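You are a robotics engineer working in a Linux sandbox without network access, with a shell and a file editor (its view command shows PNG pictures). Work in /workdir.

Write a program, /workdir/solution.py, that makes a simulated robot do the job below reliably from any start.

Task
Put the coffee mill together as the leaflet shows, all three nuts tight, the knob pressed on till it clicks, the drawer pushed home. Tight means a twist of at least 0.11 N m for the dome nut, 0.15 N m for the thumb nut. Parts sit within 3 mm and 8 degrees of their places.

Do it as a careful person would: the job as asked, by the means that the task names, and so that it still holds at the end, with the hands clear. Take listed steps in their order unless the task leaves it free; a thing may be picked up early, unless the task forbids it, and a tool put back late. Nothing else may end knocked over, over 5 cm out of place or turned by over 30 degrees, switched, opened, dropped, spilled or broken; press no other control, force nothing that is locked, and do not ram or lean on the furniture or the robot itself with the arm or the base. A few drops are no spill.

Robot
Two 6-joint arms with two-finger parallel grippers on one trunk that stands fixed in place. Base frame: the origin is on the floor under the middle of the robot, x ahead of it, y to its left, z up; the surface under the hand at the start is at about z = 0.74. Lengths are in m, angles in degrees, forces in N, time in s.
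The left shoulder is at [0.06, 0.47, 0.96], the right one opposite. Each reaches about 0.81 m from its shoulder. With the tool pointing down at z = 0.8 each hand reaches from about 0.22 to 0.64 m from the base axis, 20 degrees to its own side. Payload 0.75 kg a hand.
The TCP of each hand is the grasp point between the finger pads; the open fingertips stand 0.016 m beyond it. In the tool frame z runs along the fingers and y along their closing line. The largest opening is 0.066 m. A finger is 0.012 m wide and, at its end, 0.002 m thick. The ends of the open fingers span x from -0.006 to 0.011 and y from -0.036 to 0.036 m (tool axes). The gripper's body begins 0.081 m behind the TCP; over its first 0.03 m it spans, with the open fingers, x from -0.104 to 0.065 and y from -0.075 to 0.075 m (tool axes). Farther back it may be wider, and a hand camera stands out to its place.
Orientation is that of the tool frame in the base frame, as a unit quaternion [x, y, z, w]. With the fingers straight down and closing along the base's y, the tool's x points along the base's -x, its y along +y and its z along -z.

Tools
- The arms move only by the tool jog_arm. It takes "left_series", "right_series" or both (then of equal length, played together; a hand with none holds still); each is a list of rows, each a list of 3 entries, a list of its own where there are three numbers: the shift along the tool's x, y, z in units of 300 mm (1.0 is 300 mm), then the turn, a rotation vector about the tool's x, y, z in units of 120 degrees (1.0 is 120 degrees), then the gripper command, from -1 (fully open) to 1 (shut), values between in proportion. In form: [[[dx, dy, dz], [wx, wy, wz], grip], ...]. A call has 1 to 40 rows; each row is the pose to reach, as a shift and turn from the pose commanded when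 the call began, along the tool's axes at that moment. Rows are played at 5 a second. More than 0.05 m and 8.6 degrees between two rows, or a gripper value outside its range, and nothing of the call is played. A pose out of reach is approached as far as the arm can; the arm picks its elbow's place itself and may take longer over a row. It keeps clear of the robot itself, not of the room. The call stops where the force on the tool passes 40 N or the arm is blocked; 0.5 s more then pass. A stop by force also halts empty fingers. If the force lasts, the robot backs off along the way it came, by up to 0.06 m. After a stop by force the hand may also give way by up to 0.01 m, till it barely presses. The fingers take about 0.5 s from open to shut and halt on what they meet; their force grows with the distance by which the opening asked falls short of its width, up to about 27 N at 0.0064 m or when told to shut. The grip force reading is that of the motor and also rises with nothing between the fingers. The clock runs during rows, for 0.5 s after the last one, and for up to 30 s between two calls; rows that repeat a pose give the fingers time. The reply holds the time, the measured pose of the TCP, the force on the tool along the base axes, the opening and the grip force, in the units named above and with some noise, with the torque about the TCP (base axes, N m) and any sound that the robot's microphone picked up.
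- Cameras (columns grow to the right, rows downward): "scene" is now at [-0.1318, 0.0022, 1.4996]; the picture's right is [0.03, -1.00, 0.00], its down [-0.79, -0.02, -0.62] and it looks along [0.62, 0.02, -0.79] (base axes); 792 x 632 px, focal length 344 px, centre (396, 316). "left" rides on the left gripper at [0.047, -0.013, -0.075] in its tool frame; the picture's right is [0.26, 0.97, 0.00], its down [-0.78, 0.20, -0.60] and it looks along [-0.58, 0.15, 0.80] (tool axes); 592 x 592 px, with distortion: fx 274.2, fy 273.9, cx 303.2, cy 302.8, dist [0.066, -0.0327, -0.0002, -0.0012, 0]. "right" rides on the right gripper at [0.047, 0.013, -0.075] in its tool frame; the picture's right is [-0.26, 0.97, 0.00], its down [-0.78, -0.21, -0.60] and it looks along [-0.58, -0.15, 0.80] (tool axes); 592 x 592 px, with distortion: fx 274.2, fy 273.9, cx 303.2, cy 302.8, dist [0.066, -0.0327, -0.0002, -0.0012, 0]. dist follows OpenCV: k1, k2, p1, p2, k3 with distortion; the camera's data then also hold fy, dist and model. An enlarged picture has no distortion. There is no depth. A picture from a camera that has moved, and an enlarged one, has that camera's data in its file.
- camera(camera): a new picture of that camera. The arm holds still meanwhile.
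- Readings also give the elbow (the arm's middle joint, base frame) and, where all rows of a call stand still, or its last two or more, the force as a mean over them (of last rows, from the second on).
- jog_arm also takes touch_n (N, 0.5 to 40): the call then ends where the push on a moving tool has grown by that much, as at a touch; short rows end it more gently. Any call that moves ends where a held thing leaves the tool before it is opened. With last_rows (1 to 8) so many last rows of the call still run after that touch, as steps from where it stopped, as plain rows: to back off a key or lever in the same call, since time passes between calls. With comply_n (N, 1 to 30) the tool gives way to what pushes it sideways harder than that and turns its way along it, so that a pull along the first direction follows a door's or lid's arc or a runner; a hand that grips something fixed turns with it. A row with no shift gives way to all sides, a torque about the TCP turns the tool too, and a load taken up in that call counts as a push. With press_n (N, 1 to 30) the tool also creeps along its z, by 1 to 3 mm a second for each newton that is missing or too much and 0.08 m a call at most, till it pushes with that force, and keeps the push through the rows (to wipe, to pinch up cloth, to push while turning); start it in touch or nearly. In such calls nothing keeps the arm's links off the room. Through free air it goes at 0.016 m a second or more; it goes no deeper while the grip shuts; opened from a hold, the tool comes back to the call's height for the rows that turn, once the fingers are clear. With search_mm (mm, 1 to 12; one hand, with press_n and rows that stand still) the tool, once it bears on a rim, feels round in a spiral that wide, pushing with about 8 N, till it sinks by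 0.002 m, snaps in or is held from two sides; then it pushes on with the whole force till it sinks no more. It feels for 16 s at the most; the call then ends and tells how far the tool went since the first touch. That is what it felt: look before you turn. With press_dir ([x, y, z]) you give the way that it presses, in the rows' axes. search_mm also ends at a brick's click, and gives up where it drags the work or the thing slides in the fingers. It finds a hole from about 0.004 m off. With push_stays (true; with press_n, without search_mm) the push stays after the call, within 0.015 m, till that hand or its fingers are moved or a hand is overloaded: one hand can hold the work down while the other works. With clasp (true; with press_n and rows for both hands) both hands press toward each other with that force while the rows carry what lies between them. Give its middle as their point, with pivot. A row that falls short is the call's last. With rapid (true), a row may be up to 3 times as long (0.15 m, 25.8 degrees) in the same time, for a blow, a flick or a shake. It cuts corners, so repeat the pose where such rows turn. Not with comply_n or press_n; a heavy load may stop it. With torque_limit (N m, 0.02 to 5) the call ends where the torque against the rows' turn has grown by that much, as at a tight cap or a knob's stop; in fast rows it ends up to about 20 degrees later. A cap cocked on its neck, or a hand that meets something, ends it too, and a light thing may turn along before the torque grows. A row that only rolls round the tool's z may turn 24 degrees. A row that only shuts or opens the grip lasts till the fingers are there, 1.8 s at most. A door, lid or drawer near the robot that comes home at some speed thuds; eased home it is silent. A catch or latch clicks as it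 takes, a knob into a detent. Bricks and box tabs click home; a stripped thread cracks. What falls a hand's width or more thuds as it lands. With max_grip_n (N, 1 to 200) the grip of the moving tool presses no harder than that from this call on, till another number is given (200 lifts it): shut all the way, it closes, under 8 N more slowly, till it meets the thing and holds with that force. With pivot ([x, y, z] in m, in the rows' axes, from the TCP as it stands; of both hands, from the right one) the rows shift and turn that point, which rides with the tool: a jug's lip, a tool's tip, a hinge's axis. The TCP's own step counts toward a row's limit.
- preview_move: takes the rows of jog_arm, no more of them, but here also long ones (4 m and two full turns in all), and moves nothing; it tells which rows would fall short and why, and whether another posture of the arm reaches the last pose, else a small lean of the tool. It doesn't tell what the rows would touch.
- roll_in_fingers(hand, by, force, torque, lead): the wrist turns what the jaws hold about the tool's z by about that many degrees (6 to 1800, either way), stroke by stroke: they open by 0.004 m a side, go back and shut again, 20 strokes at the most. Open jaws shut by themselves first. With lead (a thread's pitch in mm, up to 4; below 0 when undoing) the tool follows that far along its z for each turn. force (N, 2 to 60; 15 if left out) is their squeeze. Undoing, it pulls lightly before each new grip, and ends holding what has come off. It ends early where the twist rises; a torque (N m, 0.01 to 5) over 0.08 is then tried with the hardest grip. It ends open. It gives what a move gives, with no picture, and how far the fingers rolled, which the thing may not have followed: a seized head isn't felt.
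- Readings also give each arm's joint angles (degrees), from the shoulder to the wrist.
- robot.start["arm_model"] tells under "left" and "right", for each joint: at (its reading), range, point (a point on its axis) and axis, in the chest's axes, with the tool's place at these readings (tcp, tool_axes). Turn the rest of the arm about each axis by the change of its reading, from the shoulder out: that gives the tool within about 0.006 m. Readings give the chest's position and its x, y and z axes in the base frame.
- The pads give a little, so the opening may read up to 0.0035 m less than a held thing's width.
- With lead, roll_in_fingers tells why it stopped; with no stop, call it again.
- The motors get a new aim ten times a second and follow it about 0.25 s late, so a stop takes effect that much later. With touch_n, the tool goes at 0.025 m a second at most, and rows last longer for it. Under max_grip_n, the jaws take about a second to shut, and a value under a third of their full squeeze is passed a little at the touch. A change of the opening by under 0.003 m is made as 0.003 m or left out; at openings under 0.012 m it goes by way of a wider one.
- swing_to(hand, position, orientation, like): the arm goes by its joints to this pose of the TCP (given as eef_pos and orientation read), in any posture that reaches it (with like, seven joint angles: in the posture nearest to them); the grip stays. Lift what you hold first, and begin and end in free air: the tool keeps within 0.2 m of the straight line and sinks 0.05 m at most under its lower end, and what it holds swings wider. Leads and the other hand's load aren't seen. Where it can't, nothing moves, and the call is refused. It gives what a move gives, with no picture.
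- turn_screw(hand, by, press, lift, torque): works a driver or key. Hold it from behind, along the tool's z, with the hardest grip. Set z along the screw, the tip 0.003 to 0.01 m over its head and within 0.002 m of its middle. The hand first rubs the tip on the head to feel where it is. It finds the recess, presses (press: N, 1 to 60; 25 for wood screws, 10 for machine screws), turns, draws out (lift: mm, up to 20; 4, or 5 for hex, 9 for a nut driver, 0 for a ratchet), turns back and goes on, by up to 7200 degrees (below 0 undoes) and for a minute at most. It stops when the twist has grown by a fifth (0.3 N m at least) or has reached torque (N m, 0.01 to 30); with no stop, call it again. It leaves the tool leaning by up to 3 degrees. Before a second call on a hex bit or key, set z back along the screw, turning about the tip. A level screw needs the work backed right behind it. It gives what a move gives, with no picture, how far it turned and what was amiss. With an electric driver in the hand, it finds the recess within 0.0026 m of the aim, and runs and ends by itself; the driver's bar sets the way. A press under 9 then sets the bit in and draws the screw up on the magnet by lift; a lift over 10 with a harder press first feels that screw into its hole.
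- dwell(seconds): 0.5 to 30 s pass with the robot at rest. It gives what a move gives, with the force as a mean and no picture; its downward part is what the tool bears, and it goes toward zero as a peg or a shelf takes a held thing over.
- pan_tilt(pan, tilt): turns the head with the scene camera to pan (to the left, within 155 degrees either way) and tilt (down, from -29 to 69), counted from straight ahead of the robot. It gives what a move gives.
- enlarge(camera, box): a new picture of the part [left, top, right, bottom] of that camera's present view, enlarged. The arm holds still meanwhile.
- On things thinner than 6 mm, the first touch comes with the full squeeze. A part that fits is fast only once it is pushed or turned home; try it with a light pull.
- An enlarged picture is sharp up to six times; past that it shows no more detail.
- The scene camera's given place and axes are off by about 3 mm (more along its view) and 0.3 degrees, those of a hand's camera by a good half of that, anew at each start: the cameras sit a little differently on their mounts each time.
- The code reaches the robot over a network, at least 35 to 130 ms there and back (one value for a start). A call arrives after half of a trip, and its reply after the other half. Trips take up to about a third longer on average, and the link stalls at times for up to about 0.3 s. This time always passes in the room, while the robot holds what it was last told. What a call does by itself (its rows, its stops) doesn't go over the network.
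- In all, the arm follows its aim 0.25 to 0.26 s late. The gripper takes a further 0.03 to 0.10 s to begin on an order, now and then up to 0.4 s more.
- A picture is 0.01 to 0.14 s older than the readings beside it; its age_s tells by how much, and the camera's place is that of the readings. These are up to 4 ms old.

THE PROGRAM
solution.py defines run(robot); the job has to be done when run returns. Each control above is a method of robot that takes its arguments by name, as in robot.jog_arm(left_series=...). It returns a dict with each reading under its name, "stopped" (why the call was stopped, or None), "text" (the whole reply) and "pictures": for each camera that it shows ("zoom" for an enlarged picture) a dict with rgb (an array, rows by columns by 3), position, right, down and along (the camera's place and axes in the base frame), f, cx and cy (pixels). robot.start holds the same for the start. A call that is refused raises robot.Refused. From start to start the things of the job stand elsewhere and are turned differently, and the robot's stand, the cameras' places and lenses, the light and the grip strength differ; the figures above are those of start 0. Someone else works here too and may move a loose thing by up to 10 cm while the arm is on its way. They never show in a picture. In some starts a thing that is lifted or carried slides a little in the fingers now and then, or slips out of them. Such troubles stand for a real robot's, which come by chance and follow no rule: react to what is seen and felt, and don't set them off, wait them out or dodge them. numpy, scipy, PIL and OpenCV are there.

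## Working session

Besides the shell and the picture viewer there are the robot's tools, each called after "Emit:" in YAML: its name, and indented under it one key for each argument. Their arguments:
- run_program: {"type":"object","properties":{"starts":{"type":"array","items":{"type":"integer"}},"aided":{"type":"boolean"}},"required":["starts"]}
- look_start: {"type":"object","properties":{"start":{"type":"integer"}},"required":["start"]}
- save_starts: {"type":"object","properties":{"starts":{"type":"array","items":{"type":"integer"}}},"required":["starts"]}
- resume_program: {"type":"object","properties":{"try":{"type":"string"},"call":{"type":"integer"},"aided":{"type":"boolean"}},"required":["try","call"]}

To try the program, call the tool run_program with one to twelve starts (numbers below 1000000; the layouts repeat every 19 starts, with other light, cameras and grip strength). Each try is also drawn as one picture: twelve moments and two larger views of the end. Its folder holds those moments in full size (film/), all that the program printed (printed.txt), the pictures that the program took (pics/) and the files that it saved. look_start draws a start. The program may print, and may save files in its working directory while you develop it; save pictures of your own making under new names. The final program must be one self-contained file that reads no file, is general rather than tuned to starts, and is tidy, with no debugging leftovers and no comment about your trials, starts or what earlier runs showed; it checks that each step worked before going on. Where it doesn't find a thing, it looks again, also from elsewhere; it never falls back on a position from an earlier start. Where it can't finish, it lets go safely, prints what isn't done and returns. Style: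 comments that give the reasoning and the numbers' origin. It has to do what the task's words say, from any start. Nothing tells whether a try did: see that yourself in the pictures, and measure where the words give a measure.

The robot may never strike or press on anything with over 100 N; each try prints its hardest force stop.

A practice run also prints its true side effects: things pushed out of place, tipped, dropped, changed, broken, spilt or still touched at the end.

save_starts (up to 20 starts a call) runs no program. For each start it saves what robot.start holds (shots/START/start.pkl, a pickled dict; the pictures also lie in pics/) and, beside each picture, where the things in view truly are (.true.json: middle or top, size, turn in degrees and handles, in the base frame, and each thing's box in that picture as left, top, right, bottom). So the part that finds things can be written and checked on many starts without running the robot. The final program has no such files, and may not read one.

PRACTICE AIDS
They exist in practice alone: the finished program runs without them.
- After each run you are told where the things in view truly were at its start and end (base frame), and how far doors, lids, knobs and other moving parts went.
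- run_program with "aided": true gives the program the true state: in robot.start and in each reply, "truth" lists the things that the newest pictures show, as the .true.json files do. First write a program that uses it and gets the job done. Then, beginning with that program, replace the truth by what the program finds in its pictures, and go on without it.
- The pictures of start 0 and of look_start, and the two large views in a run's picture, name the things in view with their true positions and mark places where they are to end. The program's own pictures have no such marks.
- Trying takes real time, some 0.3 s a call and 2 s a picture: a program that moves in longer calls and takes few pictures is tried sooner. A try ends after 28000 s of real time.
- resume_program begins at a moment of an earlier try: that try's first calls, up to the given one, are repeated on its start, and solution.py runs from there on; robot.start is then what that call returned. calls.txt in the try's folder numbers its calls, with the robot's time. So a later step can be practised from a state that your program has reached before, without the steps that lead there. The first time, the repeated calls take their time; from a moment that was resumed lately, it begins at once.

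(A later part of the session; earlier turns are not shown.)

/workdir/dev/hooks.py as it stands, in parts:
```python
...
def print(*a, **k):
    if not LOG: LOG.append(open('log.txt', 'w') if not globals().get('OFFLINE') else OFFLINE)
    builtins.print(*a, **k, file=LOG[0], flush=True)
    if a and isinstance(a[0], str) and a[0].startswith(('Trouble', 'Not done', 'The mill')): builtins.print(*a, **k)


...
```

```bash
cd /workdir; awk '/=== dome_on/{p=1} /=== s12/{p=0} p' runs/051_start63/log.txt | grep -v creep | cut -c1-150 | tail -n +231 | grep -v '^ fit' | sed 's/; the commanded pose.*//' 
```

```text
turn 0 idle 0.04 0.0 [-5.   5.9 -1.3] -12 end [ -9.4 -11.1  -3.2]
height dome nut [-0.1 -0.   1.4] 0.0 0
settle [-1.1 -0.8 -3.2]
settle [ 0.4 -0.4 -2.3]
hand [0.4 0.2 2.4] trim [-0.5  0.3  0.5]
   [1392 jog_arm] stopped in row 4 (left hand): the torque grew by the amount asked
turn inf idle 0.04 22.2 [-10.1  11.2   0.8] -30 end [-1.  -3.3  2.4]
height dome nut [ 0.1 -0.   1.6] 0.0 0
settle [-0.9 -2.2 -3.2]
hand [ 0.5 -0.4  1.3] trim [-0.5  0.3  0.5]
   [1403 jog_arm] stopped in row 32 (left hand): the held thing left the tool
turn 0 idle 0.02 0.0 [-7.7  8.3 -2.8] 28 end [-10.6  -8.2  -2.3]
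hand [-1.4 -1.5 -0.7] trim [-0.5  0.3  0.5]
   [1407 jog_arm] stopped in row 32 (left hand): the torque grew by the amount asked
turn inf idle -0.06 22.8 [-6.7  7.1 -0.7] 27 end [ 0.8 -1.2  0.4]
hand [-0.2 -0.9 -1.2] trim [-0.5  0.3  0.5]
   [1411 jog_arm] stopped in row 7 (left hand): the torque grew by the amount asked
turn inf idle 0.0 22.8 [-2.2  2.2  0.2] -34 end [-1.7 -1.7 -1.2]
hand [ 0.1 -1.  -0.7] trim [-0.5  0.3  0.5]
turn 0.18 idle 0.05 23.1 [-1.8  1.7  0.2] -43 end [ 1.2  0.2 -1.4]
settle [ 1.   0.3 -1.5]
hand [ 0.1 -0.4  1. ] trim [-0.5  0.3  0.5]
turn 0.29 idle -0.01 22.8 [-15.5  17.7  -2.9] 42 end [-1.3 -2.6  0.9]
height dome nut [-0.2 -0.1  1.4] 0.0 0
crank seen 351 18 9
crank seen 351 119 8
height dome nut [-0.1 -0.1  1.2] 0.0 0
crank left 268
settle [-0.6 -0.2  1.7]
settle [ 0.2 -0.2  3.7]
hand [ 1.  -0.9  5.7] trim [-0.5  0.3  0.5]
turn 0.04 idle 0.01 23.1 [ 10.3 -11.4   2.9] 43 end [ 0.9 -1.1  5.3]
crank seen 273 25 15
crank seen 273 85 9
height dome nut [ 0.2 -0.   1.3] 0.0 0
crank left 180
settle [-0.6 -1.7  6.1]
settle [-0.2 -0.7  4.9]
hand [-0.2  0.   2.5] trim [-0.5  0.3  0.5]
turn 0.08 idle -0.02 23.4 [-6.3  8.3 -0.7] 43 end [-0.2 -2.1  3.6]
crank seen 282 134 13
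height dome nut [-0.2  0.1  1.9] 0.0 0
crank left 101
settle [-2.3 -1.4  4.9]
settle [ 0.7 -0.8  5.8]
hand [ 0.2 -0.3  4.5] trim [-0.5  0.3  0.5]
turn 0.02 idle -0.03 24.0 [-2.8  3.  -0.7] 44 end [-0.7 -1.8  4.7]
crank seen 273 118 12
height dome nut [ 0.  -0.2  1.4] 0.0 0
crank left 16
hand [ 0.9 -0.1 -0.1] trim [-0.5  0.3  0.5]
turn 0.04 idle 0.0 23.1 [-0.1 -1.   0.4] 8 end [ 0.8 -0.  -0.3]
crank seen 345 162 9
height dome nut [ 0.  -0.   1.6] 0.0 0
crank left 0
```

```bash
cd /workdir; awk '/fit 115 /{p=1} /fit 118 /{p=0} p' runs/051_start63/log.txt | cut -c1-150; sed -n 788,835p runs/051_start63/calls.txt | cut -c1-220
```

```text
 fit 115 call 793 t 1105.2: case [-1.7 1.1 -0.1] [-0.9 -0.  0. ]; cone burr [0. 0. 0.] [-0.2 -0.3 -0.3]; crank [-0.  0.2 0. ] [-0.2 0.1 0. ]; dome nut
height dome nut [ 0.1 -0.1  7.9] 0.0 0
   creep [ -2.8   1.  -36. ] [-1.6 -0.6 -0.1] lead [-0.5 -1.7  6.3] f [ 4.9 -5.1  4.9]
   creep [ 1.1 -2.3  3.4] [-2.4 -1.5  0.5] lead [ 0.6 -3.5 27.6] f [ 18.7 -19.9   1.2]
crank seen 0 11 9
crank seen 0 47 4
 fit 116 call 801 t 1114.3: case [-0.5 1.5 1.1] [-0.6 -0.3 0.4]; cone burr [-0.  0. -0.1] [ 0.7 0. -0.4]; crank [ 0. -0.1 -0.1] [0.1 0.2 0. ]; dome nu
height dome nut [ 0.1 -0.1  6.8] 0.0 0
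crank left 340
settle [ 1.2 -0.3 14.2]
   creep [ 1.7 -0.1 -5.9] [-1.4 -1.3  0.6] lead [ 1.7 -1.2 10.4] f [-7.3 10.2 -3.4]
   creep [ 1.6  0.  -5.9] [-1.4 -1.3  0.6] lead [ 3.  -0.8  8.4] f [-1.7  1.7  1. ]
   creep [ 0.   0.5 -5.6] [-1.1 -1.   0.5] lead [ 2.2 -0.2  6.7] f [-0.4 -0.7  3.3]
   creep [-0.2  0.5 -3.5] [-1.  -0.9  0.4] lead [ 2.  -0.1  6.8] f [ 4.5 -5.9  5.9]
   creep [-0.3  0.5 -1.2] [-1.  -0.9  0.4] lead [1.7 0.1 7.1] f [ 4.3 -5.9  4. ]
   creep [-0.5 -0.3  1.3] [-1.3 -0.8  0.1] lead [ 1.3 -0.6  7.6] f [ 5.4 -6.3  5. ]
settle [-0.4 -0.8 10.5]
   creep [ 0.  -0.7 -8.4] [-1.1 -0.7  0. ] lead [ 1.6 -1.3  8.3] f [-14.2  14.8  -3.8]
   creep [-0.9  0.4 -7.8] [-0.8 -0.4  0.1] lead [ 0.7 -0.7  7. ] f [ 5.  -5.1  4.9]
   creep [-0.8  0.4 -7.3] [-0.8 -0.6  0.1] lead [ 0.5 -0.4  5.5] f [ 3.9 -3.8  5.5]
   creep [-0.4 -0.3 -4.9] [-0.9 -0.7  0.1] lead [ 0.5 -0.9  5.9] f [ 3.4 -5.   4.3]
   creep [-0.2 -0.7 -1.4] [-1.  -0.7 -0. ] lead [ 0.3 -1.6  7.4] f [ 5.3 -5.4  5. ]
   creep [ 0.2 -0.1 -1.1] [-0.8 -0.7 -0. ] lead [ 0.4 -1.5  5.7] f [ 2.3 -3.3  4.5]
   creep [-0.7  0.7 -0.8] [-0.7 -0.6  0.1] lead [-0.1 -0.6  4. ] f [ 1.9 -3.6  5.3]
   creep [-0.2  0.2  3. ] [-0.8 -0.7  0.2] lead [-0.1 -0.8  5.8] f [ 3.7 -4.1  4.7]
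hand [0.2 0.2 7.7] trim [0. 0. 0.]
turn 0.04 idle 0.01 22.8 [-0.7  1.  -0.7] 43 end [ 0.  -1.8  7.7]
crank seen 336 97 8
 fit 117 call 826 t 1141.6: case [ 0.3 0.2 -0.3] [-0.  0. -0.3]; cone burr [ 0. 0. -0.] [0.4 0.1 0.7]; crank [-0.2 0.2 -0.1] [0.4 1.1 0. ]; dome nut [
height dome nut [ 0.1 -0.   7.1] 0.0 0
crank left 317
settle [-0.4 -0.6  5.5]
   creep [-0.4 -0.6 -8.4] [-0.5 -0.6  0.6] lead [ 1.3 -1.4 10.5] f [-10.4  11.9  -4.2]
   creep [-1.  -0.2 -7.6] [-0.5 -0.3  0.6] lead [ 0.3 -1.5  9.2] f [ 6.9 -6.5  4.3]
   creep [-0.6  0.  -7.1] [-0.5 -0.6  0.1] lead [ 0.3 -1.5  7.8] f [-10.7  12.3  -2.6]
   creep [-0.5  0.  -7. ] [-0.5 -0.6  0.1] lead [ 0.1 -1.5  5.8] f [-1.2  1.9  2.6]
   creep [-0.7  0.2 -5.9] [-0.5 -0.5  0.1] lead [-0.3 -1.4  4.9] f [ 3.8 -2.9  5.6]
   creep [-0.9  0.4 -4.7] [-0.5 -0.3  0.2] lead [-0.9 -1.1  4.1] f [ 2.6 -2.1  4.5]
   creep [ 0.2 -0.7 -0.3] [-0.6 -0.6  0.1] lead [-0.3 -1.9  6.5] f [ 4.2 -4.9  4.9]
settle [ 0.2 -0.8  4. ]
   creep [ 0.3 -0.8 -8.5] [-0.9 -0.7  0.2] lead [ 1.3 -1.5 10. ] f [-12.3  13.2  -4.4]
   creep [ 0.2 -0.8 -8.6] [-0.9 -0.7  0.2] lead [ 1.3 -2.   7.9] f [-9.5  9.6 -2.1]
   creep [-0.9  0.4 -8.3] [-0.5 -0.3  0.1] lead [ 0.2 -1.4  6.3] f [ 2.3 -2.4  3.8]
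   creep [-0.8  0.5 -6.3] [-0.5 -0.5  0.1] lead [-0.2 -1.3  6.4] f [ 4.3 -4.1  5.7]
   creep [-0.4 -0.  -3.3] [-0.5 -0.5  0.2] lead [-0.2 -1.6  7.3] f [ 5.2 -6.1  5.8]
   creep [-0.5  0.1 -3.1] [-0.5 -0.5 -0.3] lead [-0.5 -1.5  5.5] f [-5.1  5.5  1.3]
   creep [-0.1  0.  -1. ] [-0.5 -0.5 -0.4] lead [-0.3 -1.5  5.5] f [ 3.9 -4.1  5.4]
   creep [0.2 0.5 1.5] [-0.4 -0.5  0. ] lead [-0.1 -1.1  6. ] f [ 4.1 -5.   4.9]
hand [0.3 0.4 4.5] trim [0. 0. 0.]
turn 0.03 idle -0.03 22.8 [ 3.6 -2.9 -1.2] 43 end [-0.6 -0.6  4.6]
crank seen 336 148 7
788 1093.8 s camera
789 1093.9 s enlarge
790 1101.7 s jog_arm
791 1105.2 s jog_arm
792 1105.3 s camera
793 1105.4 s enlarge
794 1110.2 s swing_to
795 1111.2 s jog_arm
796 1112.2 s jog_arm
797 1112.2 s camera
798 1114.3 s jog_arm
799 1114.3 s camera
800 1115.2 s camera
801 1115.3 s enlarge
802 1119.1 s jog_arm
803 1120.7 s jog_arm
804 1121.5 s swing_to
805 1122.3 s swing_to
806 1123.1 s swing_to
807 1123.9 s swing_to
808 1124.8 s swing_to
809 1125.6 s swing_to
810 1126.6 s jog_arm
811 1128.2 s jog_arm
812 1128.9 s swing_to
813 1129.7 s swing_to
814 1130.5 s swing_to
815 1131.3 s swing_to
816 1132.1 s swing_to
817 1132.9 s swing_to
818 1133.7 s swing_to
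819 1134.5 s swing_to
820 1135.5 s jog_arm
821 1139.0 s jog_arm
822 1140.3 s jog_arm
823 1141.6 s jog_arm
824 1141.7 s camera
825 1143.0 s camera
826 1143.0 s enlarge
827 1146.5 s jog_arm
828 1147.8 s jog_arm
829 1148.6 s swing_to
830 1149.4 s swing_to
831 1150.2 s swing_to
832 1151.0 s swing_to
833 1151.8 s swing_to
834 1152.6 s swing_to
835 1153.5 s swing_to
```

```bash
cd /workdir; nproc; python - <<'E'
import re,os,glob
for s in (54,40,62,63):
    d=f'runs/051_start{s}'
    out=[]
    for l in open(d+'/log.txt'):
        m=re.match(r'=== (\S+) at call (\d+) t ([\d.]+)',l)
        if m:
            f=f'{d}/state_{m[1]}.pkl'
            out.append((m[1],int(m[2]),float(m[3]),os.path.getmtime(f)))
    print(s,[(a,b,c,round(t-out[0][3])) for a,b,c,t in out], len(os.listdir(d+'/pics')))
E
ls -lt --time-style=+%H:%M runs | head -60
```

```text
2
54 [('s01', 27, 55.2, 0), ('s02', 48, 89.8, 42), ('s03', 111, 148.7, 147), ('s04', 188, 215.2, 271), ('s05', 261, 282.9, 418), ('s06', 457, 593.1, 1164), ('s07', 591, 835.4, 1756), ('s08', 645, 883.5, 1884), ('s09', 693, 931.5, 1984), ('s10', 743, 983.0, 2097), ('s11', 792, 1035.2, 2226), ('dome_on', 833, 1076.6, 2338), ('s12', 1056, 1430.0, 3256), ('s13', 1152, 1557.9, 3476), ('s14', 1260, 1664.5, 3755)] 562
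40 [('s01', 27, 57.8, 0), ('s02', 128, 177.9, 184), ('s03', 177, 227.7, 272), ('s04', 234, 289.6, 387), ('s05', 290, 350.7, 506), ('s06', 415, 599.5, 1133), ('s07', 544, 858.2, 1742), ('s08', 599, 911.8, 1878), ('s09', 642, 960.7, 1973), ('s10', 692, 1012.7, 2079), ('s11', 804, 1135.1, 2403), ('dome_on', 844, 1179.2, 2509), ('s12', 1487, 2157.1, 5125), ('s13', 1548, 2244.5, 5291)] 810
62 [('s01', 25, 56.8, 0), ('s02', 151, 199.3, 230), ('s03', 226, 300.5, 422), ('s04', 337, 415.2, 682), ('s05', 397, 473.9, 814), ('s06', 564, 823.5, 1692), ('s07', 728, 1104.8, 2302), ('s08', 913, 1271.1, 2784), ('s09', 963, 1317.9, 2880), ('s10', 1002, 1358.9, 2968), ('s11', 1053, 1419.3, 3091), ('dome_on', 1094, 1459.2, 3184), ('s12', 1367, 1870.0, 4219), ('s13', 1592, 2100.2, 4711), ('s14', 1797, 2307.4, 5285)] 724
63 [('s01', 27, 59.8, 0), ('s02', 74, 113.2, 67), ('s03', 120, 156.8, 142), ('s04', 193, 227.8, 259), ('s05', 249, 283.2, 374), ('s06', 370, 515.4, 916), ('s07', 548, 837.0, 1625), ('s08', 610, 898.3, 1794), ('s09', 655, 943.4, 1886), ('s10', 705, 993.2, 1986), ('s11', 753, 1048.9, 2109), ('dome_on', 789, 1093.7, 2840), ('dome_on', 1044, 1388.2, 2840), ('s12', 1517, 2078.1, 4465), ('s13', 1615, 2181.6, 4665), ('s14', 1744, 2324.3, 5014)] 702
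total 616
drwxr-xr-x 4 agent agent 20480 08:23 051_start40
drwxr-xr-x 4 agent agent 20480 08:06 051_start62
drwxr-xr-x 4 agent agent 20480 08:02 051_start63
drwxr-xr-x 4 agent agent 16384 07:41 051_start54
drwxr-xr-x 4 agent agent 12288 06:12 050_start53
drwxr-xr-x 4 agent agent 12288 05:33 050_start40
drwxr-xr-x 4 agent agent  4096 05:02 050_start43
drwxr-xr-x 4 agent agent  4096 04:58 050_start54
drwxr-xr-x 4 agent agent  4096 04:31 049_start1
drwxr-xr-x 4 agent agent  4096 03:49 048_start1
drwxr-xr-x 4 agent agent  4096 03:12 047_start1
drwxr-xr-x 4 agent agent  4096 03:02 046_start1
drwxr-xr-x 4 agent agent  4096 02:56 045_start1
drwxr-xr-x 4 agent agent  4096 02:46 044_start1
drwxr-xr-x 4 agent agent  4096 02:42 043_start1
drwxr-xr-x 4 agent agent  4096 02:28 042_start1
drwxr-xr-x 4 agent agent 16384 01:26 041_start1
drwxr-xr-x 4 agent agent 16384 01:23 041_start17
drwxr-xr-x 4 agent agent 16384 01:22 041_start18
drwxr-xr-x 4 agent agent 12288 01:19 041_start10
drwxr-xr-x 4 agent agent 12288 23:51 040_start10
drwxr-xr-x 4 agent agent 12288 23:44 040_start18
drwxr-xr-x 4 agent agent  4096 23:17 040_start17
drwxr-xr-x 4 agent agent 12288 23:14 040_start1
drwxr-xr-x 3 agent agent  4096 22:43 039_start17
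drwxr-xr-x 4 agent agent  4096 22:38 038_start10
drwxr-xr-x 4 agent agent  4096 22:26 038_start5
drwxr-xr-x 4 agent agent  4096 22:23 038_start6
drwxr-xr-x 4 agent agent  4096 22:22 038_start1
drwxr-xr-x 4 agent agent  4096 21:59 037_start5
drwxr-xr-x 4 agent agent  4096 21:52 037_start1
drwxr-xr-x 4 agent agent  4096 21:48 037_start6
drwxr-xr-x 4 agent agent  4096 21:48 037_start3
drwxr-xr-x 4 agent agent 12288 21:27 036_start5
drwxr-xr-x 4 agent agent 12288 21:21 036_start6
drwxr-xr-x 4 agent agent  4096 21:09 036_start4
drwxr-xr-x 4 agent agent  4096 21:06 036_start7
drwxr-xr-x 4 agent agent 20480 20:44 035_start3
drwxr-xr-x 4 agent agent 16384 20:14 035_start8
drwxr-xr-x 4 agent agent 12288 20:04 035_start0
drwxr-xr-x 4 agent agent  4096 19:17 035_start2
drwxr-xr-x 4 agent agent  4096 18:13 034_start28
drwxr-xr-x 4 agent agent  4096 18:13 034_start24
drwxr-xr-x 4 agent agent  4096 18:13 034_start22
drwxr-xr-x 4 agent agent  4096 18:13 034_start20
drwxr-xr-x 4 agent agent  4096 18:13 034_start26
drwxr-xr-x 4 agent agent  4096 18:13 034_start23
drwxr-xr-x 4 agent agent  4096 18:13 034_start25
drwxr-xr-x 4 agent agent  4096 18:13 034_start27
drwxr-xr-x 4 agent agent  4096 18:12 034_start29
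drwxr-xr-x 4 agent agent  4096 18:12 034_start21
drwxr-xr-x 4 agent agent  4096 18:12 034_start31
drwxr-xr-x 4 agent agent  4096 18:12 034_start30
drwxr-xr-x 4 agent agent  4096 18:10 033_start19
drwxr-xr-x 4 agent agent  4096 18:06 032_start3
drwxr-xr-x 4 agent agent  4096 18:06 032_start7
drwxr-xr-x 4 agent agent  4096 18:06 032_start0
drwxr-xr-x 4 agent agent  4096 18:06 032_start2
drwxr-xr-x 4 agent agent  4096 18:05 032_start1
```

```bash
cd /workdir; awk '/=== s05/{p=1} /=== s07/{p=0} p' runs/051_start63/log.txt | grep -v creep | cut -c1-150 | sed 's/; the commanded pose.*//' | grep -v '^ fit' | head -150; sed -n 290,372p runs/051_start63/calls.txt | awk '{printf "%s:%s:%s ", $1,$2,$4}'
```

```text
=== s05 at call 249 t 283.2 cpu 49
plan thumb nut left 0.14 tilt 0 0
pick thumb nut left miss [1.2 0.3 1.5] [0.  0.2 0.1]
gap 0.0201 0.0209
height thumb nut [-0.1 -1.3 23.7] 0.8 0
gate [ 0.3 -0.8 -0.2]
left 2.2 [-1.3  2.6 10.7]
height thumb nut [-0.6 -0.2  6.7] 0.5 0
height thumb nut [-0.6 -0.2  6.7] 0.5 0
height thumb nut [-0.1  0.   6.4] 0.6 0
height thumb nut [-0.3 -0.   6.8] 0.0 0
height thumb nut [-0.3 -0.   6.8] 0.0 0
hand [ 0.1 -0.4  0.2] trim [0. 0. 0.]
turn 0.11 idle 0.03 20.1 [-1.1  2.1  0.1] 32 end [-0.  -0.3  0.1]
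height thumb nut [-0.4 -0.1  6.2] 0.0 0
hand [-0.3  0.3 -2.5] trim [-0.1  0.1  0.1]
turn 0.06 idle 0.01 20.1 [-6.4  8.9 -0.1] 33 end [ 0.1 -0.  -1.8]
height thumb nut [-0.4 -0.1  5.3] 0.0 0
hand [-0.4  0.8 -2.7] trim [-0.2  0.1 -1. ]
turn 0.07 idle -0.08 20.1 [ 1.3 -2.8  2.3] 32 end [-0.3  0.7 -1.6]
height thumb nut [-0.4 -0.1  4.7] 0.0 0
hand [ 0.2  0.2 -2. ] trim [-0.4  0.4 -1.9]
turn -0.04 idle -0.06 19.8 [-1.5  2.5  1.4] 32 end [-0.   0.3 -1.3]
height thumb nut [-0.4 -0.1  3.8] 0.0 0
hand [-0.4  0.4 -1.8] trim [-0.4  0.6 -2.6]
turn 0.09 idle 0.02 19.8 [-1.2  2.3  1.1] 32 end [-0.4  0.7 -1.1]
height thumb nut [-0.4 -0.1  2.8] 0.0 0
hand [ 0.3 -0.  -1.4] trim [-0.6  0.9 -3.2]
turn 0.01 idle -0.01 19.8 [-4.4  6.4  0.1] 32 end [ 0.2 -0.2  0.3]
height thumb nut [-0.4  0.2  1.7] 0.0 0
hand [ 0.1 -0.2 -0.4] trim [-0.5  0.8 -3. ]
turn 0.04 idle 0.04 20.1 [ 4.1 -4.2  5.5] 32 end [-0.1 -0.1 -0.3]
height thumb nut [-0.4  0.1  1.1] 0.0 0
hand [-0.3  0.4 -0.9] trim [-0.5  0.8 -3.2]
turn 0.02 idle -0.07 20.1 [-0.3  2.5 -0.3] 32 end [ 0.2 -0.6  0.9]
height thumb nut [-0.4  0.1  0.5] 0.0 0
hand [-0.2  0.   0.4] trim [-0.4  0.4 -2.6]
turn 0.2 idle 0.01 18.0 [-6.   5.4  3.5] 32 end [6.9 0.9 1.4]
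height thumb nut [-0.5 -0.1  0.2] 0.0 0
settle [-1.7 -0.2 -4.2]
hand [-0.2 -0.1  1.8] trim [ 0.7 -0.2 -1.9]
turn 0.36 idle -0.03 19.8 [ 1.5 -5.   5.1] 12 end [1.  0.1 1.9]
hand [-0.7  0.4  0.3] trim [ 0.7 -0.2 -1.9]
turn 0.34 idle 0.01 19.5 [-2.9  2.2 -0.2] 13 end [0.7 0.4 0.5]
hand [0.3 0.7 0.7] trim [ 0.7 -0.2 -1.9]
   [359 jog_arm] stopped in row 7 (left hand): the torque grew by the amount asked
turn inf idle 0.03 19.5 [ 1.7 -3.   1.3] 4 end [0.2 1.  0.7]
hand [-0.2  1.4  0.8] trim [ 0.7 -0.2 -1.9]
   [363 jog_arm] stopped in row 13 (left hand): the torque grew by the amount asked
turn inf idle 0.05 19.8 [ 0.7 -1.6 -0.3] 12 end [-1.3  0.7  1. ]
height thumb nut [-0.4  0.1  0.2] 0.0 0
=== s06 at call 370 t 515.4 cpu 75
relay thumb nut right [ 350. -150.  740.] 0 0.2
pick thumb nut right miss [ 2.8 -1.   5.1] [0.1 0.3 0.1]
gap 0.0195 0.0209
down 1.9887314309079418
plan thumb nut left 4.07 tilt 30 30
pick thumb nut left miss [1.4 0.8 0.7] [-0.1  0.1  0.1]
gap 0.0198 0.0209
height thumb nut [ 0.2 -0.3 21.2] 0.1 0
gate [-0.5 -0.1 -1.5]
left 1.9 [-3.6  3.7  8.4]
height thumb nut [-0.1 -0.8  7.1] 0.8 0
height thumb nut [-0.1 -0.8  7.1] 0.8 0
height thumb nut [-0.  -0.   7.1] 0.7 0
height thumb nut [-0.2 -0.3  7.7] 0.0 0
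height thumb nut [-0.2 -0.3  7.7] 0.0 0
hand [-0.2  0.5 -0.1] trim [0. 0. 0.]
turn 0.04 idle -0.05 19.8 [ 6.7 -5.7  4.6] 32 end [-0.3 -1.8  2.1]
height thumb nut [-0.  -0.4  6.7] 0.0 0
settle [ 1.5 -1.4  5.7]
settle [ 1.2 -0.5  5. ]
hand [ 1.7 -1.1  7.1] trim [-0.4 -0.2  1.5]
turn 0.1 idle -0.06 19.8 [-3.5  4.1  0.7] 32 end [ 0.7 -2.3  4. ]
height thumb nut [-0.  -0.2  6.3] 0.0 0
settle [ 0.1 -0.2  4.4]
settle [ 0.5 -0.9  4.8]
hand [0.4 0.2 2.3] trim [-0.1 -1.1  4. ]
turn 0.08 idle -0.04 20.1 [-12.   11.7   0.3] 32 end [ 0.8 -2.3  3. ]
height thumb nut [-0.1 -0.2  5.5] 0.0 0
settle [1.3 0.4 4.5]
hand [-0.6  0.8  1. ] trim [-0.3 -1.7  4. ]
turn 0.06 idle -0.02 19.8 [ 14.  -10.6   7.7] 32 end [ 0.1 -0.9 -1.1]
height thumb nut [-0.  -0.2  4.7] 0.0 0
hand [ 0.3  1.5 -0.5] trim [-0.6 -1.5  3.1]
turn 0.1 idle -0.06 20.4 [-15.   14.2  -0.5] 32 end [ 0.7 -1.5 -0.5]
height thumb nut [-0.  -0.2  3.9] 0.0 0
hand [-0.1  2.  -1.4] trim [-0.1 -2.   2.5]
turn 0.08 idle -0.04 19.8 [ 8.9 -5.7  5.5] 32 end [-1.   0.1 -2.2]
height thumb nut [ 0.1 -0.5  3.4] 0.0 0
settle [-0.1  1.6 -5.8]
hand [-1.   0.3 -2.6] trim [-0.6 -0.9  1.4]
turn 0.01 idle -0.01 19.8 [ 6.1 -5.6  5.9] 32 end [-0.2 -0.9 -1.7]
height thumb nut [-0.1 -0.2  2.5] 0.0 0
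hand [0.9 0.5 1.9] trim [-1.2 -0.8  0.4]
turn 0.14 idle -0.03 20.4 [ 2.3 -3.5  0.7] 32 end [ 0.5 -2.5  3.4]
height thumb nut [-0.1 -0.1  1.7] 0.0 0
hand [1.3 1.  2.8] trim [-0.7 -2.   2.4]
   [530 jog_arm] stopped in row 11 (left hand): the torque grew by the amount asked
turn inf idle 0.03 19.5 [-9.4  8.9 -0.4] 5 end [1.5 0.1 2.7]
hand [1.1 1.  2.3] trim [-0.7 -2.   2.4]
   [534 jog_arm] stopped in row 12 (left hand): the torque grew by the amount asked
turn inf idle 0.04 19.5 [-9.1  8.7 -0.5] 7 end [1.1 0.1 2. ]
hand [0.3 1.2 2. ] trim [-0.7 -2.   2.4]
   [538 jog_arm] stopped in row 8 (left hand): the torque grew by the amount asked
turn inf idle -0.05 19.5 [-9.3  8.7  1.1] 0 end [0.8 1.2 2. ]
hand [ 0.4  1.6 -1.1] trim [-0.7 -2.   2.4]
turn 0.24 idle 0.03 19.8 [-1.9  2.4 -0.6] 13 end [ 0.3  0.7 -0.7]
height thumb nut [ 0.1 -0.3  2. ] 0.0 0
290:326.4:enlarge 291:330.5:jog_arm 292:330.6:camera 293:330.7:enlarge 294:332.9:swing_to 295:333.9:jog_arm 296:334.9:jog_arm 297:335.7:swing_to 298:336.5:swing_to 299:337.3:swing_to 300:338.1:swing_to 301:338.9:swing_to 302:339.6:swing_to 303:340.8:jog_arm 304:351.2:jog_arm 305:352.5:jog_arm 306:352.6:camera 307:352.6:enlarge 308:355.7:jog_arm 309:369.1:jog_arm 310:370.4:jog_arm 311:370.5:camera 312:370.6:enlarge 313:373.5:jog_arm 314:383.7:jog_arm 315:385.0:jog_arm 316:385.1:camera 317:385.1:enlarge 318:388.2:jog_arm 319:400.3:jog_arm 320:401.6:jog_arm 321:401.7:camera 322:401.8:enlarge 323:404.5:jog_arm 324:415.3:jog_arm 325:416.3:jog_arm 326:416.3:camera 327:416.4:enlarge 328:419.4:jog_arm 329:430.1:jog_arm 330:431.1:jog_arm 331:431.2:camera 332:431.3:enlarge 333:434.3:jog_arm 334:443.9:jog_arm 335:444.9:jog_arm 336:444.9:camera 337:445.0:enlarge 338:448.1:jog_arm 339:458.7:jog_arm 340:459.7:jog_arm 341:459.8:camera 342:459.9:enlarge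 343:462.8:jog_arm 344:475.5:jog_arm 345:476.4:jog_arm 346:476.5:camera 347:476.6:enlarge 348:479.7:jog_arm 349:480.5:swing_to 350:481.3:swing_to 351:482.1:swing_to 352:483.1:jog_arm 353:488.1:jog_arm 354:489.0:jog_arm 355:490.2:jog_arm 356:494.8:jog_arm 357:495.8:jog_arm 358:496.8:jog_arm 359:499.7:jog_arm 360:500.5:swing_to 361:501.4:jog_arm 362:502.4:jog_arm 363:508.3:jog_arm 364:509.1:swing_to 365:510.0:jog_arm 366:510.1:camera 367:510.2:enlarge 368:512.7:swing_to 369:513.6:jog_arm 370:515.4:jog_arm 371:549.2:jog_arm 372:552.7:jog_arm 
```

```bash
cd /workdir; awk '/=== dome_on/{p=1} /=== s12/{p=0} p' runs/051_start40/log.txt | grep -v creep | cut -c1-150 | sed 's/; the commanded pose.*//; s/ trim.*//; s/stopped in row//; s/(right hand)://' | grep -v '^ fit' | grep -v 'crank seen' | awk '/^settle/{s=s" "$0; next} /^hand/{h=$0; next} /^   \[/{st=$0; next} /^turn/{print s, h, "|", st, "|", $0; s="";st=""; next} {print}' | sed 's/  */ /g' | tail -n 75; grep -n "DOME_NUT = " -A6 src/d_parts.py;  grep -n "THUMB_NUT = " -A6 src/d_parts.py; grep -n "STROKE" src/*.py | head -5
```

```text
 opening 1 22 0.75 55
height dome nut [ 0.1 -0. 6.4] 0.0 0
 settle [-0.1 -0.4 -1.7] settle [ 0.1 0.3 -1.9] hand [-0. 0.4 0.4] | | turn 0.03 idle 0.01 31.2 [-3.1 -5.8 -0.4] -43 end [-0.5 0.6 -0.3]
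height dome nut [ 0. -0.1 6.3] 0.0 0
 settle [-0.9 0.1 -2.4] hand [0.1 0.8 1. ] | | turn 0.01 idle -0.01 30.9 [1.7 3. 2.4] -43 end [-1.1 -0.2 -1.4]
height dome nut [-0. -0.1 5.7] 0.0 0
 hand [-0.4 -0.1 0.8] | | turn 0.0 idle 0.0 30.9 [-6.5 -9.7 -2.5] -43 end [0.2 0.6 0.8]
height dome nut [-0.1 -0.1 5.2] 0.0 0
 hand [-0.1 -0. 0.9] | | turn 0.02 idle -0.04 30.9 [-11.9 -19. -5.1] -43 end [-0.6 0.2 -2.4]
height dome nut [-0.1 -0. 4.6] 0.0 0
 settle [-1.2 -0.6 -2.5] settle [0.4 1.4 3.4] hand [0.5 0.5 7.8] | [1020 jog_arm] 3 the torque grew by the amount asked | turn inf idle 0.04 22.9 [-3.8 -5.5 0. ] -38 end [-3.9 2.9 8.2]
height dome nut [-0.2 -0. 4.4] 0.0 0
 settle [0.2 0.9 6.9] settle [0.2 0.2 9.4] hand [ 0.1 -0.2 9.5] | | turn 0.02 idle 0.06 30.7 [ 7.7 10.4 2.2] -43 end [-0.1 1.1 6.6]
height dome nut [-0.1 -0.1 4. ] 0.0 0
 settle [0.7 0.8 4.9] settle [ 0. -0.5 3.5] hand [ 0.4 -0.2 6.3] | | turn 0.02 idle 0.01 31.2 [ 7.4 11.6 3.2] -43 end [-0.3 -0.1 3.5]
height dome nut [-0.1 -0.1 3.6] 0.0 0
 settle [ 1.3 -0.3 1.9] hand [-0.7 -0.1 1.2] | | turn 0.01 idle 0.02 30.9 [ 8.9 12.8 3. ] -43 end [ 0.4 -0.2 0.7]
height dome nut [-0. 0. 3.2] 0.0 0
 hand [ 1. 0.3 -0. ] | | turn -0.0 idle -0.04 30.7 [-1. -2.6 -2.3] -43 end [-0.8 0.4 -1.7]
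height dome nut [-0.1 0. 2.7] 0.0 0
 settle [-0.6 -0.1 -2.5] hand [-0.9 -0.7 -0.5] | | turn -0.0 idle 0.05 31.2 [-1.6 -2.5 -1.4] -43 end [ 0.5 0.3 -0. ]
height dome nut [-0.2 0. 2.2] 0.0 0
 hand [-1. -0.3 -1. ] | [1089 jog_arm] 4 the torque grew by the amount asked | turn inf idle -0.06 20.8 [-3.5 -5.7 0.7] -31 end [-5.6 2.4 -0.8]
height dome nut [-0.1 -0.1 2.3] 0.0 0
 settle [-0.8 0.1 -2.4] settle [ 0.3 0.3 -1.7] hand [ 0. 0.2 -1.9] | | turn 0.23 idle 0.03 22.9 [5.8 7. 5.4] 43 end [-0.2 0.5 -1.9]
 settle [-0.2 -0.4 -3.1] settle [-0.5 -0.9 -3.6] hand [-0.4 -0.3 -3.9] | [1114 jog_arm] 18 the held thing left the tool | turn 0 idle 0.03 0.0 [ -8.8 -12.6 -3.9] -3 end [-11.1 6.6 -4.2]
 settle [-0.7 -0.2 -3.1] hand [-0.2 -0.6 -1.3] | [1122 jog_arm] 24 the held thing left the tool | turn 0 idle 0.02 0.0 [5.2 5.8 4. ] 11 end [-12.5 8.9 -1.2]
 hand [-0.1 0.1 -1.4] | [1126 jog_arm] 26 the held thing left the tool | turn 0 idle -0.02 0.0 [-5.4 -8.2 -2.2] 17 end [-12.3 9.1 -1.4]
 settle [-0.6 -1.4 -3.9] settle [-0.7 -1. -1.9] hand [-0.1 -0.1 -0.4] | [1136 jog_arm] 29 the held thing left the tool | turn 0 idle 0.01 0.0 [-4.3 -7.4 -2.2] 25 end [-12.6 10. -1.1]
 settle [-0.8 -0.1 -2.7] settle [ 0.3 -0.1 -1.6] hand [-0.2 -0.1 -0.8] | [1148 jog_arm] 24 the held thing left the tool | turn 0 idle 0.02 0.0 [-1.3 -0.8 0.8] 11 end [-12.1 7.8 -2. ]
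height dome nut [-0.1 -0.1 2.3] 0.0 0
 settle [-0.7 -0.5 -2.9] settle [0.4 0.5 1.6] hand [-0. 0.1 0.4] | [1163 jog_arm] 14 the held thing left the tool | turn 0 idle 0.02 20.5 [ 6.5 10. 4.3] 21 end [-9. 7.5 -0.2]
height dome nut [ 0.2 -0.3 1.7] 0.0 0
 settle [-0.1 -0.5 -1.6] hand [ 0.3 -0.4 -0.1] | [1171 jog_arm] 5 the held thing left the tool | turn 0 idle -0.01 19.5 [11.7 15.7 7.8] 28 end [-9.7 9. -0.2]
height dome nut [ 0.1 -0.3 1.5] 0.0 0
 hand [-0.4 -0. -0.9] | [1177 jog_arm] 15 the held thing left the tool | turn 0 idle 0.01 20.5 [-5.7 -8.2 -2.2] 27 end [-9.6 8.9 -0.8]
height dome nut [ 0.1 -0.2 1.3] 0.0 0
 settle [-0.2 -0.7 -2.3] settle [ 0.1 0.2 -3.2] hand [-0.2 -0.3 -1.9] | [1192 jog_arm] 25 the held thing left the tool | turn 0 idle 0.0 19.2 [ 9.1 12. 4.7] 27 end [-9.2 8.4 -2.8]
height dome nut [ 0. -0.1 1.2] 0.0 0
 settle [ 0.3 -0.9 -7. ] settle [-0.2 0.2 -3.3] hand [-0.1 -0.2 -5.5] | [1209 jog_arm] 5 the held thing left the tool | turn 0 idle 0.01 19.0 [-10.7 -17. -4.9] 16 end [-10.1 8. -3.5]
height dome nut [ 0.3 -0.2 1.3] 0.0 0
 settle [ 0.5 -0.8 -3.2] settle [ 0.6 -0.6 -1.8] hand [ 0.6 -0.2 -2. ] | [1221 jog_arm] 21 the held thing left the tool | turn 0 idle -0.03 0.0 [6.7 9.7 4.6] 4 end [-13.2 7.9 -1.7]
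 settle [-0.2 -0.1 -3.2] settle [ 0. 0.1 -1.7] hand [-0.6 -1.3 -4.2] | [1231 jog_arm] 22 the held thing left the tool | turn 0 idle 0.03 0.0 [ -5.8 -10. -4. ] 7 end [-12.5 8.1 -3.6]
 settle [-0.1 -0.3 -3.5] settle [ 0.3 -0.2 -3.9] hand [-0.7 -1.3 -3.2] | [1244 jog_arm] 23 the held thing left the tool | turn 0 idle -0.02 0.0 [ 6.9 10. 3.8] 8 end [-12.2 8. -2.9]
 settle [-0.8 -1. -5.5] hand [ 0.7 0.3 -0.9] | [1252 jog_arm] 29 the held thing left the tool | turn 0 idle 0.05 0.0 [10.8 12.4 5.7] 25 end [-12.7 9.6 -1.4]
 settle [-0.8 -0.3 -1.8] settle [ 0.1 0.3 -1.9] hand [-0.3 -0.2 0. ] | [1265 jog_arm] 35 the held thing left the tool | turn 0 idle 0.01 0.0 [-6.9 -9.8 -2.2] 36 end [-11.9 10.7 -2.7]
height dome nut [ 0.3 -0.2 1.3] 0.0 0
 settle [ 0.1 0.3 -2.6] hand [0.5 0.1 1.1] | [1274 jog_arm] 14 the torque grew by the amount asked | turn inf idle -0.02 23.1 [ 7.8 10.8 10.6] -35 end [-1. 1. 0.7]
height dome nut [-0. 0.1 2.1] 0.0 0
 settle [-0.3 0. -3.3] settle [ 0.1 0.1 -1.5] hand [ 0.2 0.3 -1.6] | [1291 jog_arm] 24 the held thing left the tool | turn 0 idle -0.0 0.0 [6.1 8.4 2.9] 11 end [-11.3 6.4 -4.1]
 settle [-0.3 -0.7 -4.9] settle [ 0.2 0.1 -3.4] hand [0.4 0.8 0.6] | [1305 jog_arm] 29 the held thing left the tool | turn 0 idle 0.03 0.0 [ 9.1 11.2 4.1] 22 end [-11.7 9.7 -1.6]
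 settle [-0.5 -0.3 -4.1] settle [ 0.1 -0.5 -4. ] hand [ 0.9 0.6 -0.4] | [1316 jog_arm] 30 the held thing left the tool | turn 0 idle -0.0 0.0 [ 7.8 10.6 5.4] 26 end [-11.7 9.4 -2.2]
 hand [0.4 0.7 0. ] | [1320 jog_arm] 31 the held thing left the tool | turn 0 idle -0.0 0.0 [ -7.2 -10.8 -3.7] 29 end [-11.3 9.6 -2.2]
 settle [-0.4 -0.2 -2.5] settle [ 0.1 0.3 -1.7] hand [ 0.4 0.5 -1.2] | [1333 jog_arm] 8 the torque grew by the amount asked | turn inf idle -0.03 22.9 [ 8. 10.4 2.4] -30 end [ 0.1 -0.3 0.1]
 hand [ 0.8 -0.4 -0.6] | [1337 jog_arm] 10 the torque grew by the amount asked | turn inf idle -0.01 22.9 [ 7.8 12.2 4.8] -26 end [ 0.9 -0.1 0. ]
 settle [ 1.2 -0.7 -2.9] settle [-0. 0. -3.3] hand [-0.5 -0.9 -4.4] | [1350 jog_arm] 19 the torque grew by the amount asked | turn inf idle -0.01 22.6 [ -7.9 -10.1 0. ] 5 end [ 1.1 -0.6 -1.4]
 settle [ 1.1 -0.6 -2.5] settle [-0.3 0.3 -2.7] hand [-1.3 -1.3 -4.1] | [1361 jog_arm] 27 the held thing left the tool | turn 0 idle 0.01 0.0 [1.8 3.1 1.2] 19 end [-11.6 8.1 -2.9]
 settle [ 0.2 -0.4 -2.7] settle [-0.2 -1.2 -3.1] hand [ 0.4 -0.5 -3.5] | [1372 jog_arm] 33 the held thing left the tool | turn 0 idle -0.0 0.0 [ -7.4 -11.5 -3.5] 33 end [-11.2 9.9 -2.4]
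 settle [-0.8 0.4 -3.5] settle [ 0.3 -0.2 -2.3] hand [ 0.6 -0.4 -2.1] | | turn 0.13 idle 0.02 20.3 [-0.4 -4.8 4.8] 44 end [-2.4 4.3 -2.4]
 settle [ 0.2 -1.3 -3.3] settle [-0. 0.4 -1.6] hand [-0.1 0.3 -0.3] | [1395 jog_arm] 13 the torque grew by the amount asked | turn inf idle 0.03 22.6 [11.9 17. 9.1] -19 end [ 0.9 -1. -0.3]
height dome nut [0.1 0. 1.7] 0.0 0
height dome nut [-0.1 -0. 1.4] 0.0 0
crank left 246
 settle [-0.2 -1.5 -8.5] settle [ 0.4 0.4 -1.8] hand [ 0.1 0.2 -4.5] | | turn 0.01 idle -0.0 23.1 [ -8.7 -13.3 -0.1] 44 end [-0.7 0.7 -4.3]
height dome nut [0. 0.1 1.4] 0.0 0
crank left 159
 settle [ 3. -1.7 -4.9] hand [-0.2 -0.5 -0.3] | [1436 jog_arm] 14 the held thing left the tool | turn 0 idle 0.01 19.5 [ -9.4 -12.5 -4.5] 33 end [-6.4 8. -0.7]
height dome nut [-0.1 0.1 1.3] 0.0 0
crank left 112
 settle [ 0.6 -0.8 5.8] settle [-0.3 -0.4 5.9] hand [-0.2 -0.1 6. ] | | turn 0.03 idle 0.04 22.6 [-3.8 -6.3 0.3] 43 end [1.2 0.2 4.6]
height dome nut [ 0.1 -0.1 0.9] 0.0 0
crank left 28
 settle [ 1.7 -0.8 9.1] settle [-0.1 0.1 7.9] hand [-0.3 -0.5 9.5] | | turn 0.04 idle 0.03 22.9 [16.6 22.2 2.2] 14 end [-0.3 -0.4 9.4]
height dome nut [0. 0. 1.2] 0.0 0
crank left 0
149:DOME_NUT = Kind("dome nut", Shape().drum(12, 0, 12, 9.5).drum(12, 9.5, 11, 13, rims=(False, True)).block(-4, 4, -4, 4, 13, 15),
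150-                0, ("grey", 9, (0, 0, 13)), grips((0, 0, 7.5), 24, pad=ON_AXIS), (0, 90, 180), all_sides(6, 24))
151-KNOB = Kind("knob", knob_shape(), 0, ("red", 12, (0, 0, 19)), grips((0, 0, 25), 27.8), (0, 82, 180), all_sides(24, 27.8))
152-DRAWER = Kind("drawer", drawer_shape(), 360, ("brown", 16, (0, -4, 33)),
153-              grips((0, 24, 25), 56.6, (90, 270)) + grips((0, -3.7, 36), 7.4, (0, 180)))
154-# What only stands in the way: the block that the parts came on, with its pegs, and the leaflet on its stand.
155-BLOCK = Kind("parts block", Shape(1.5).box(-70, 70, -24, 24, 0, 15).block(-58, 58, -4, 4, 15, 24), 180, ("grey", 35, (0, 0, 15)))
141:THUMB_NUT = Kind("thumb nut", Shape().drum(7.2, 0, 7.2, 8, rims=(True, False)).drum(10.45, 8, 10.45, 22).circle(4.1, 22), 0,
142-                 ("brass", 8, (0, 0, 17)), grips((0, 0, 16), 20.9, pad=ON_AXIS), (0, 90, 180), all_sides(14, 20.9))
143-BUSH = Kind("bush", Shape().drum(6.9, 0, 6.9, 9, rims=(True, False)).drum(11, 9, 11, 18).circle(5.05, 18), 0,
144-            ("brass", 8, (0, 0, 15)), grips((0, 0, 15), 22), (0, 90, 180), all_sides(13, 22))
145-SPRING = Kind("spring", Shape().drum(7.4, 0.8, 7.4, 14.2).circle(4.5, 14.2), 0,
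146-              ("grey", 6, (0, 0, 9)), grips((0, 0, 9), 14.8), (0, 90), all_sides(8, 14.8))
147-COLLAR = Kind("collar", Shape(rough=0.5).drum(15.55, 0, 15.55, 9).circle(5, 9), 0, ("black", 12, (0, 0, 6)), grips((0, 0, 7), 31.4))
src/i_spot.py:7:THUMB_AZIMUTHS, THUMB_STROKE, DOME_STROKE = np.array([-6, 0, 6]) * DEG, 33 * DEG, 44 * DEG
src/i_spot.py:65:        costs = sum(strokes(spots, x, 0.111, THUMB_AZIMUTHS, THUMB_STROKE) for x in (-0.07, 0.07))
src/i_spot.py:67:        costs += sum(strokes(shift(x) @ spots, 0, 0.185, np.arange(0, 360, 30) * DEG, DOME_STROKE) for x in (0, 0.025)) / 2
src/k_nuts.py:186:        _, arm, azimuth = self.azimuths(nut, seat, THUMB_STROKE, outward + THUMB_AZIMUTHS)[0]
src/k_nuts.py:187:        hand = NutHand(self.mill, nut, seat, arm, azimuth, THUMB_STROKE, self.studs[number])
```

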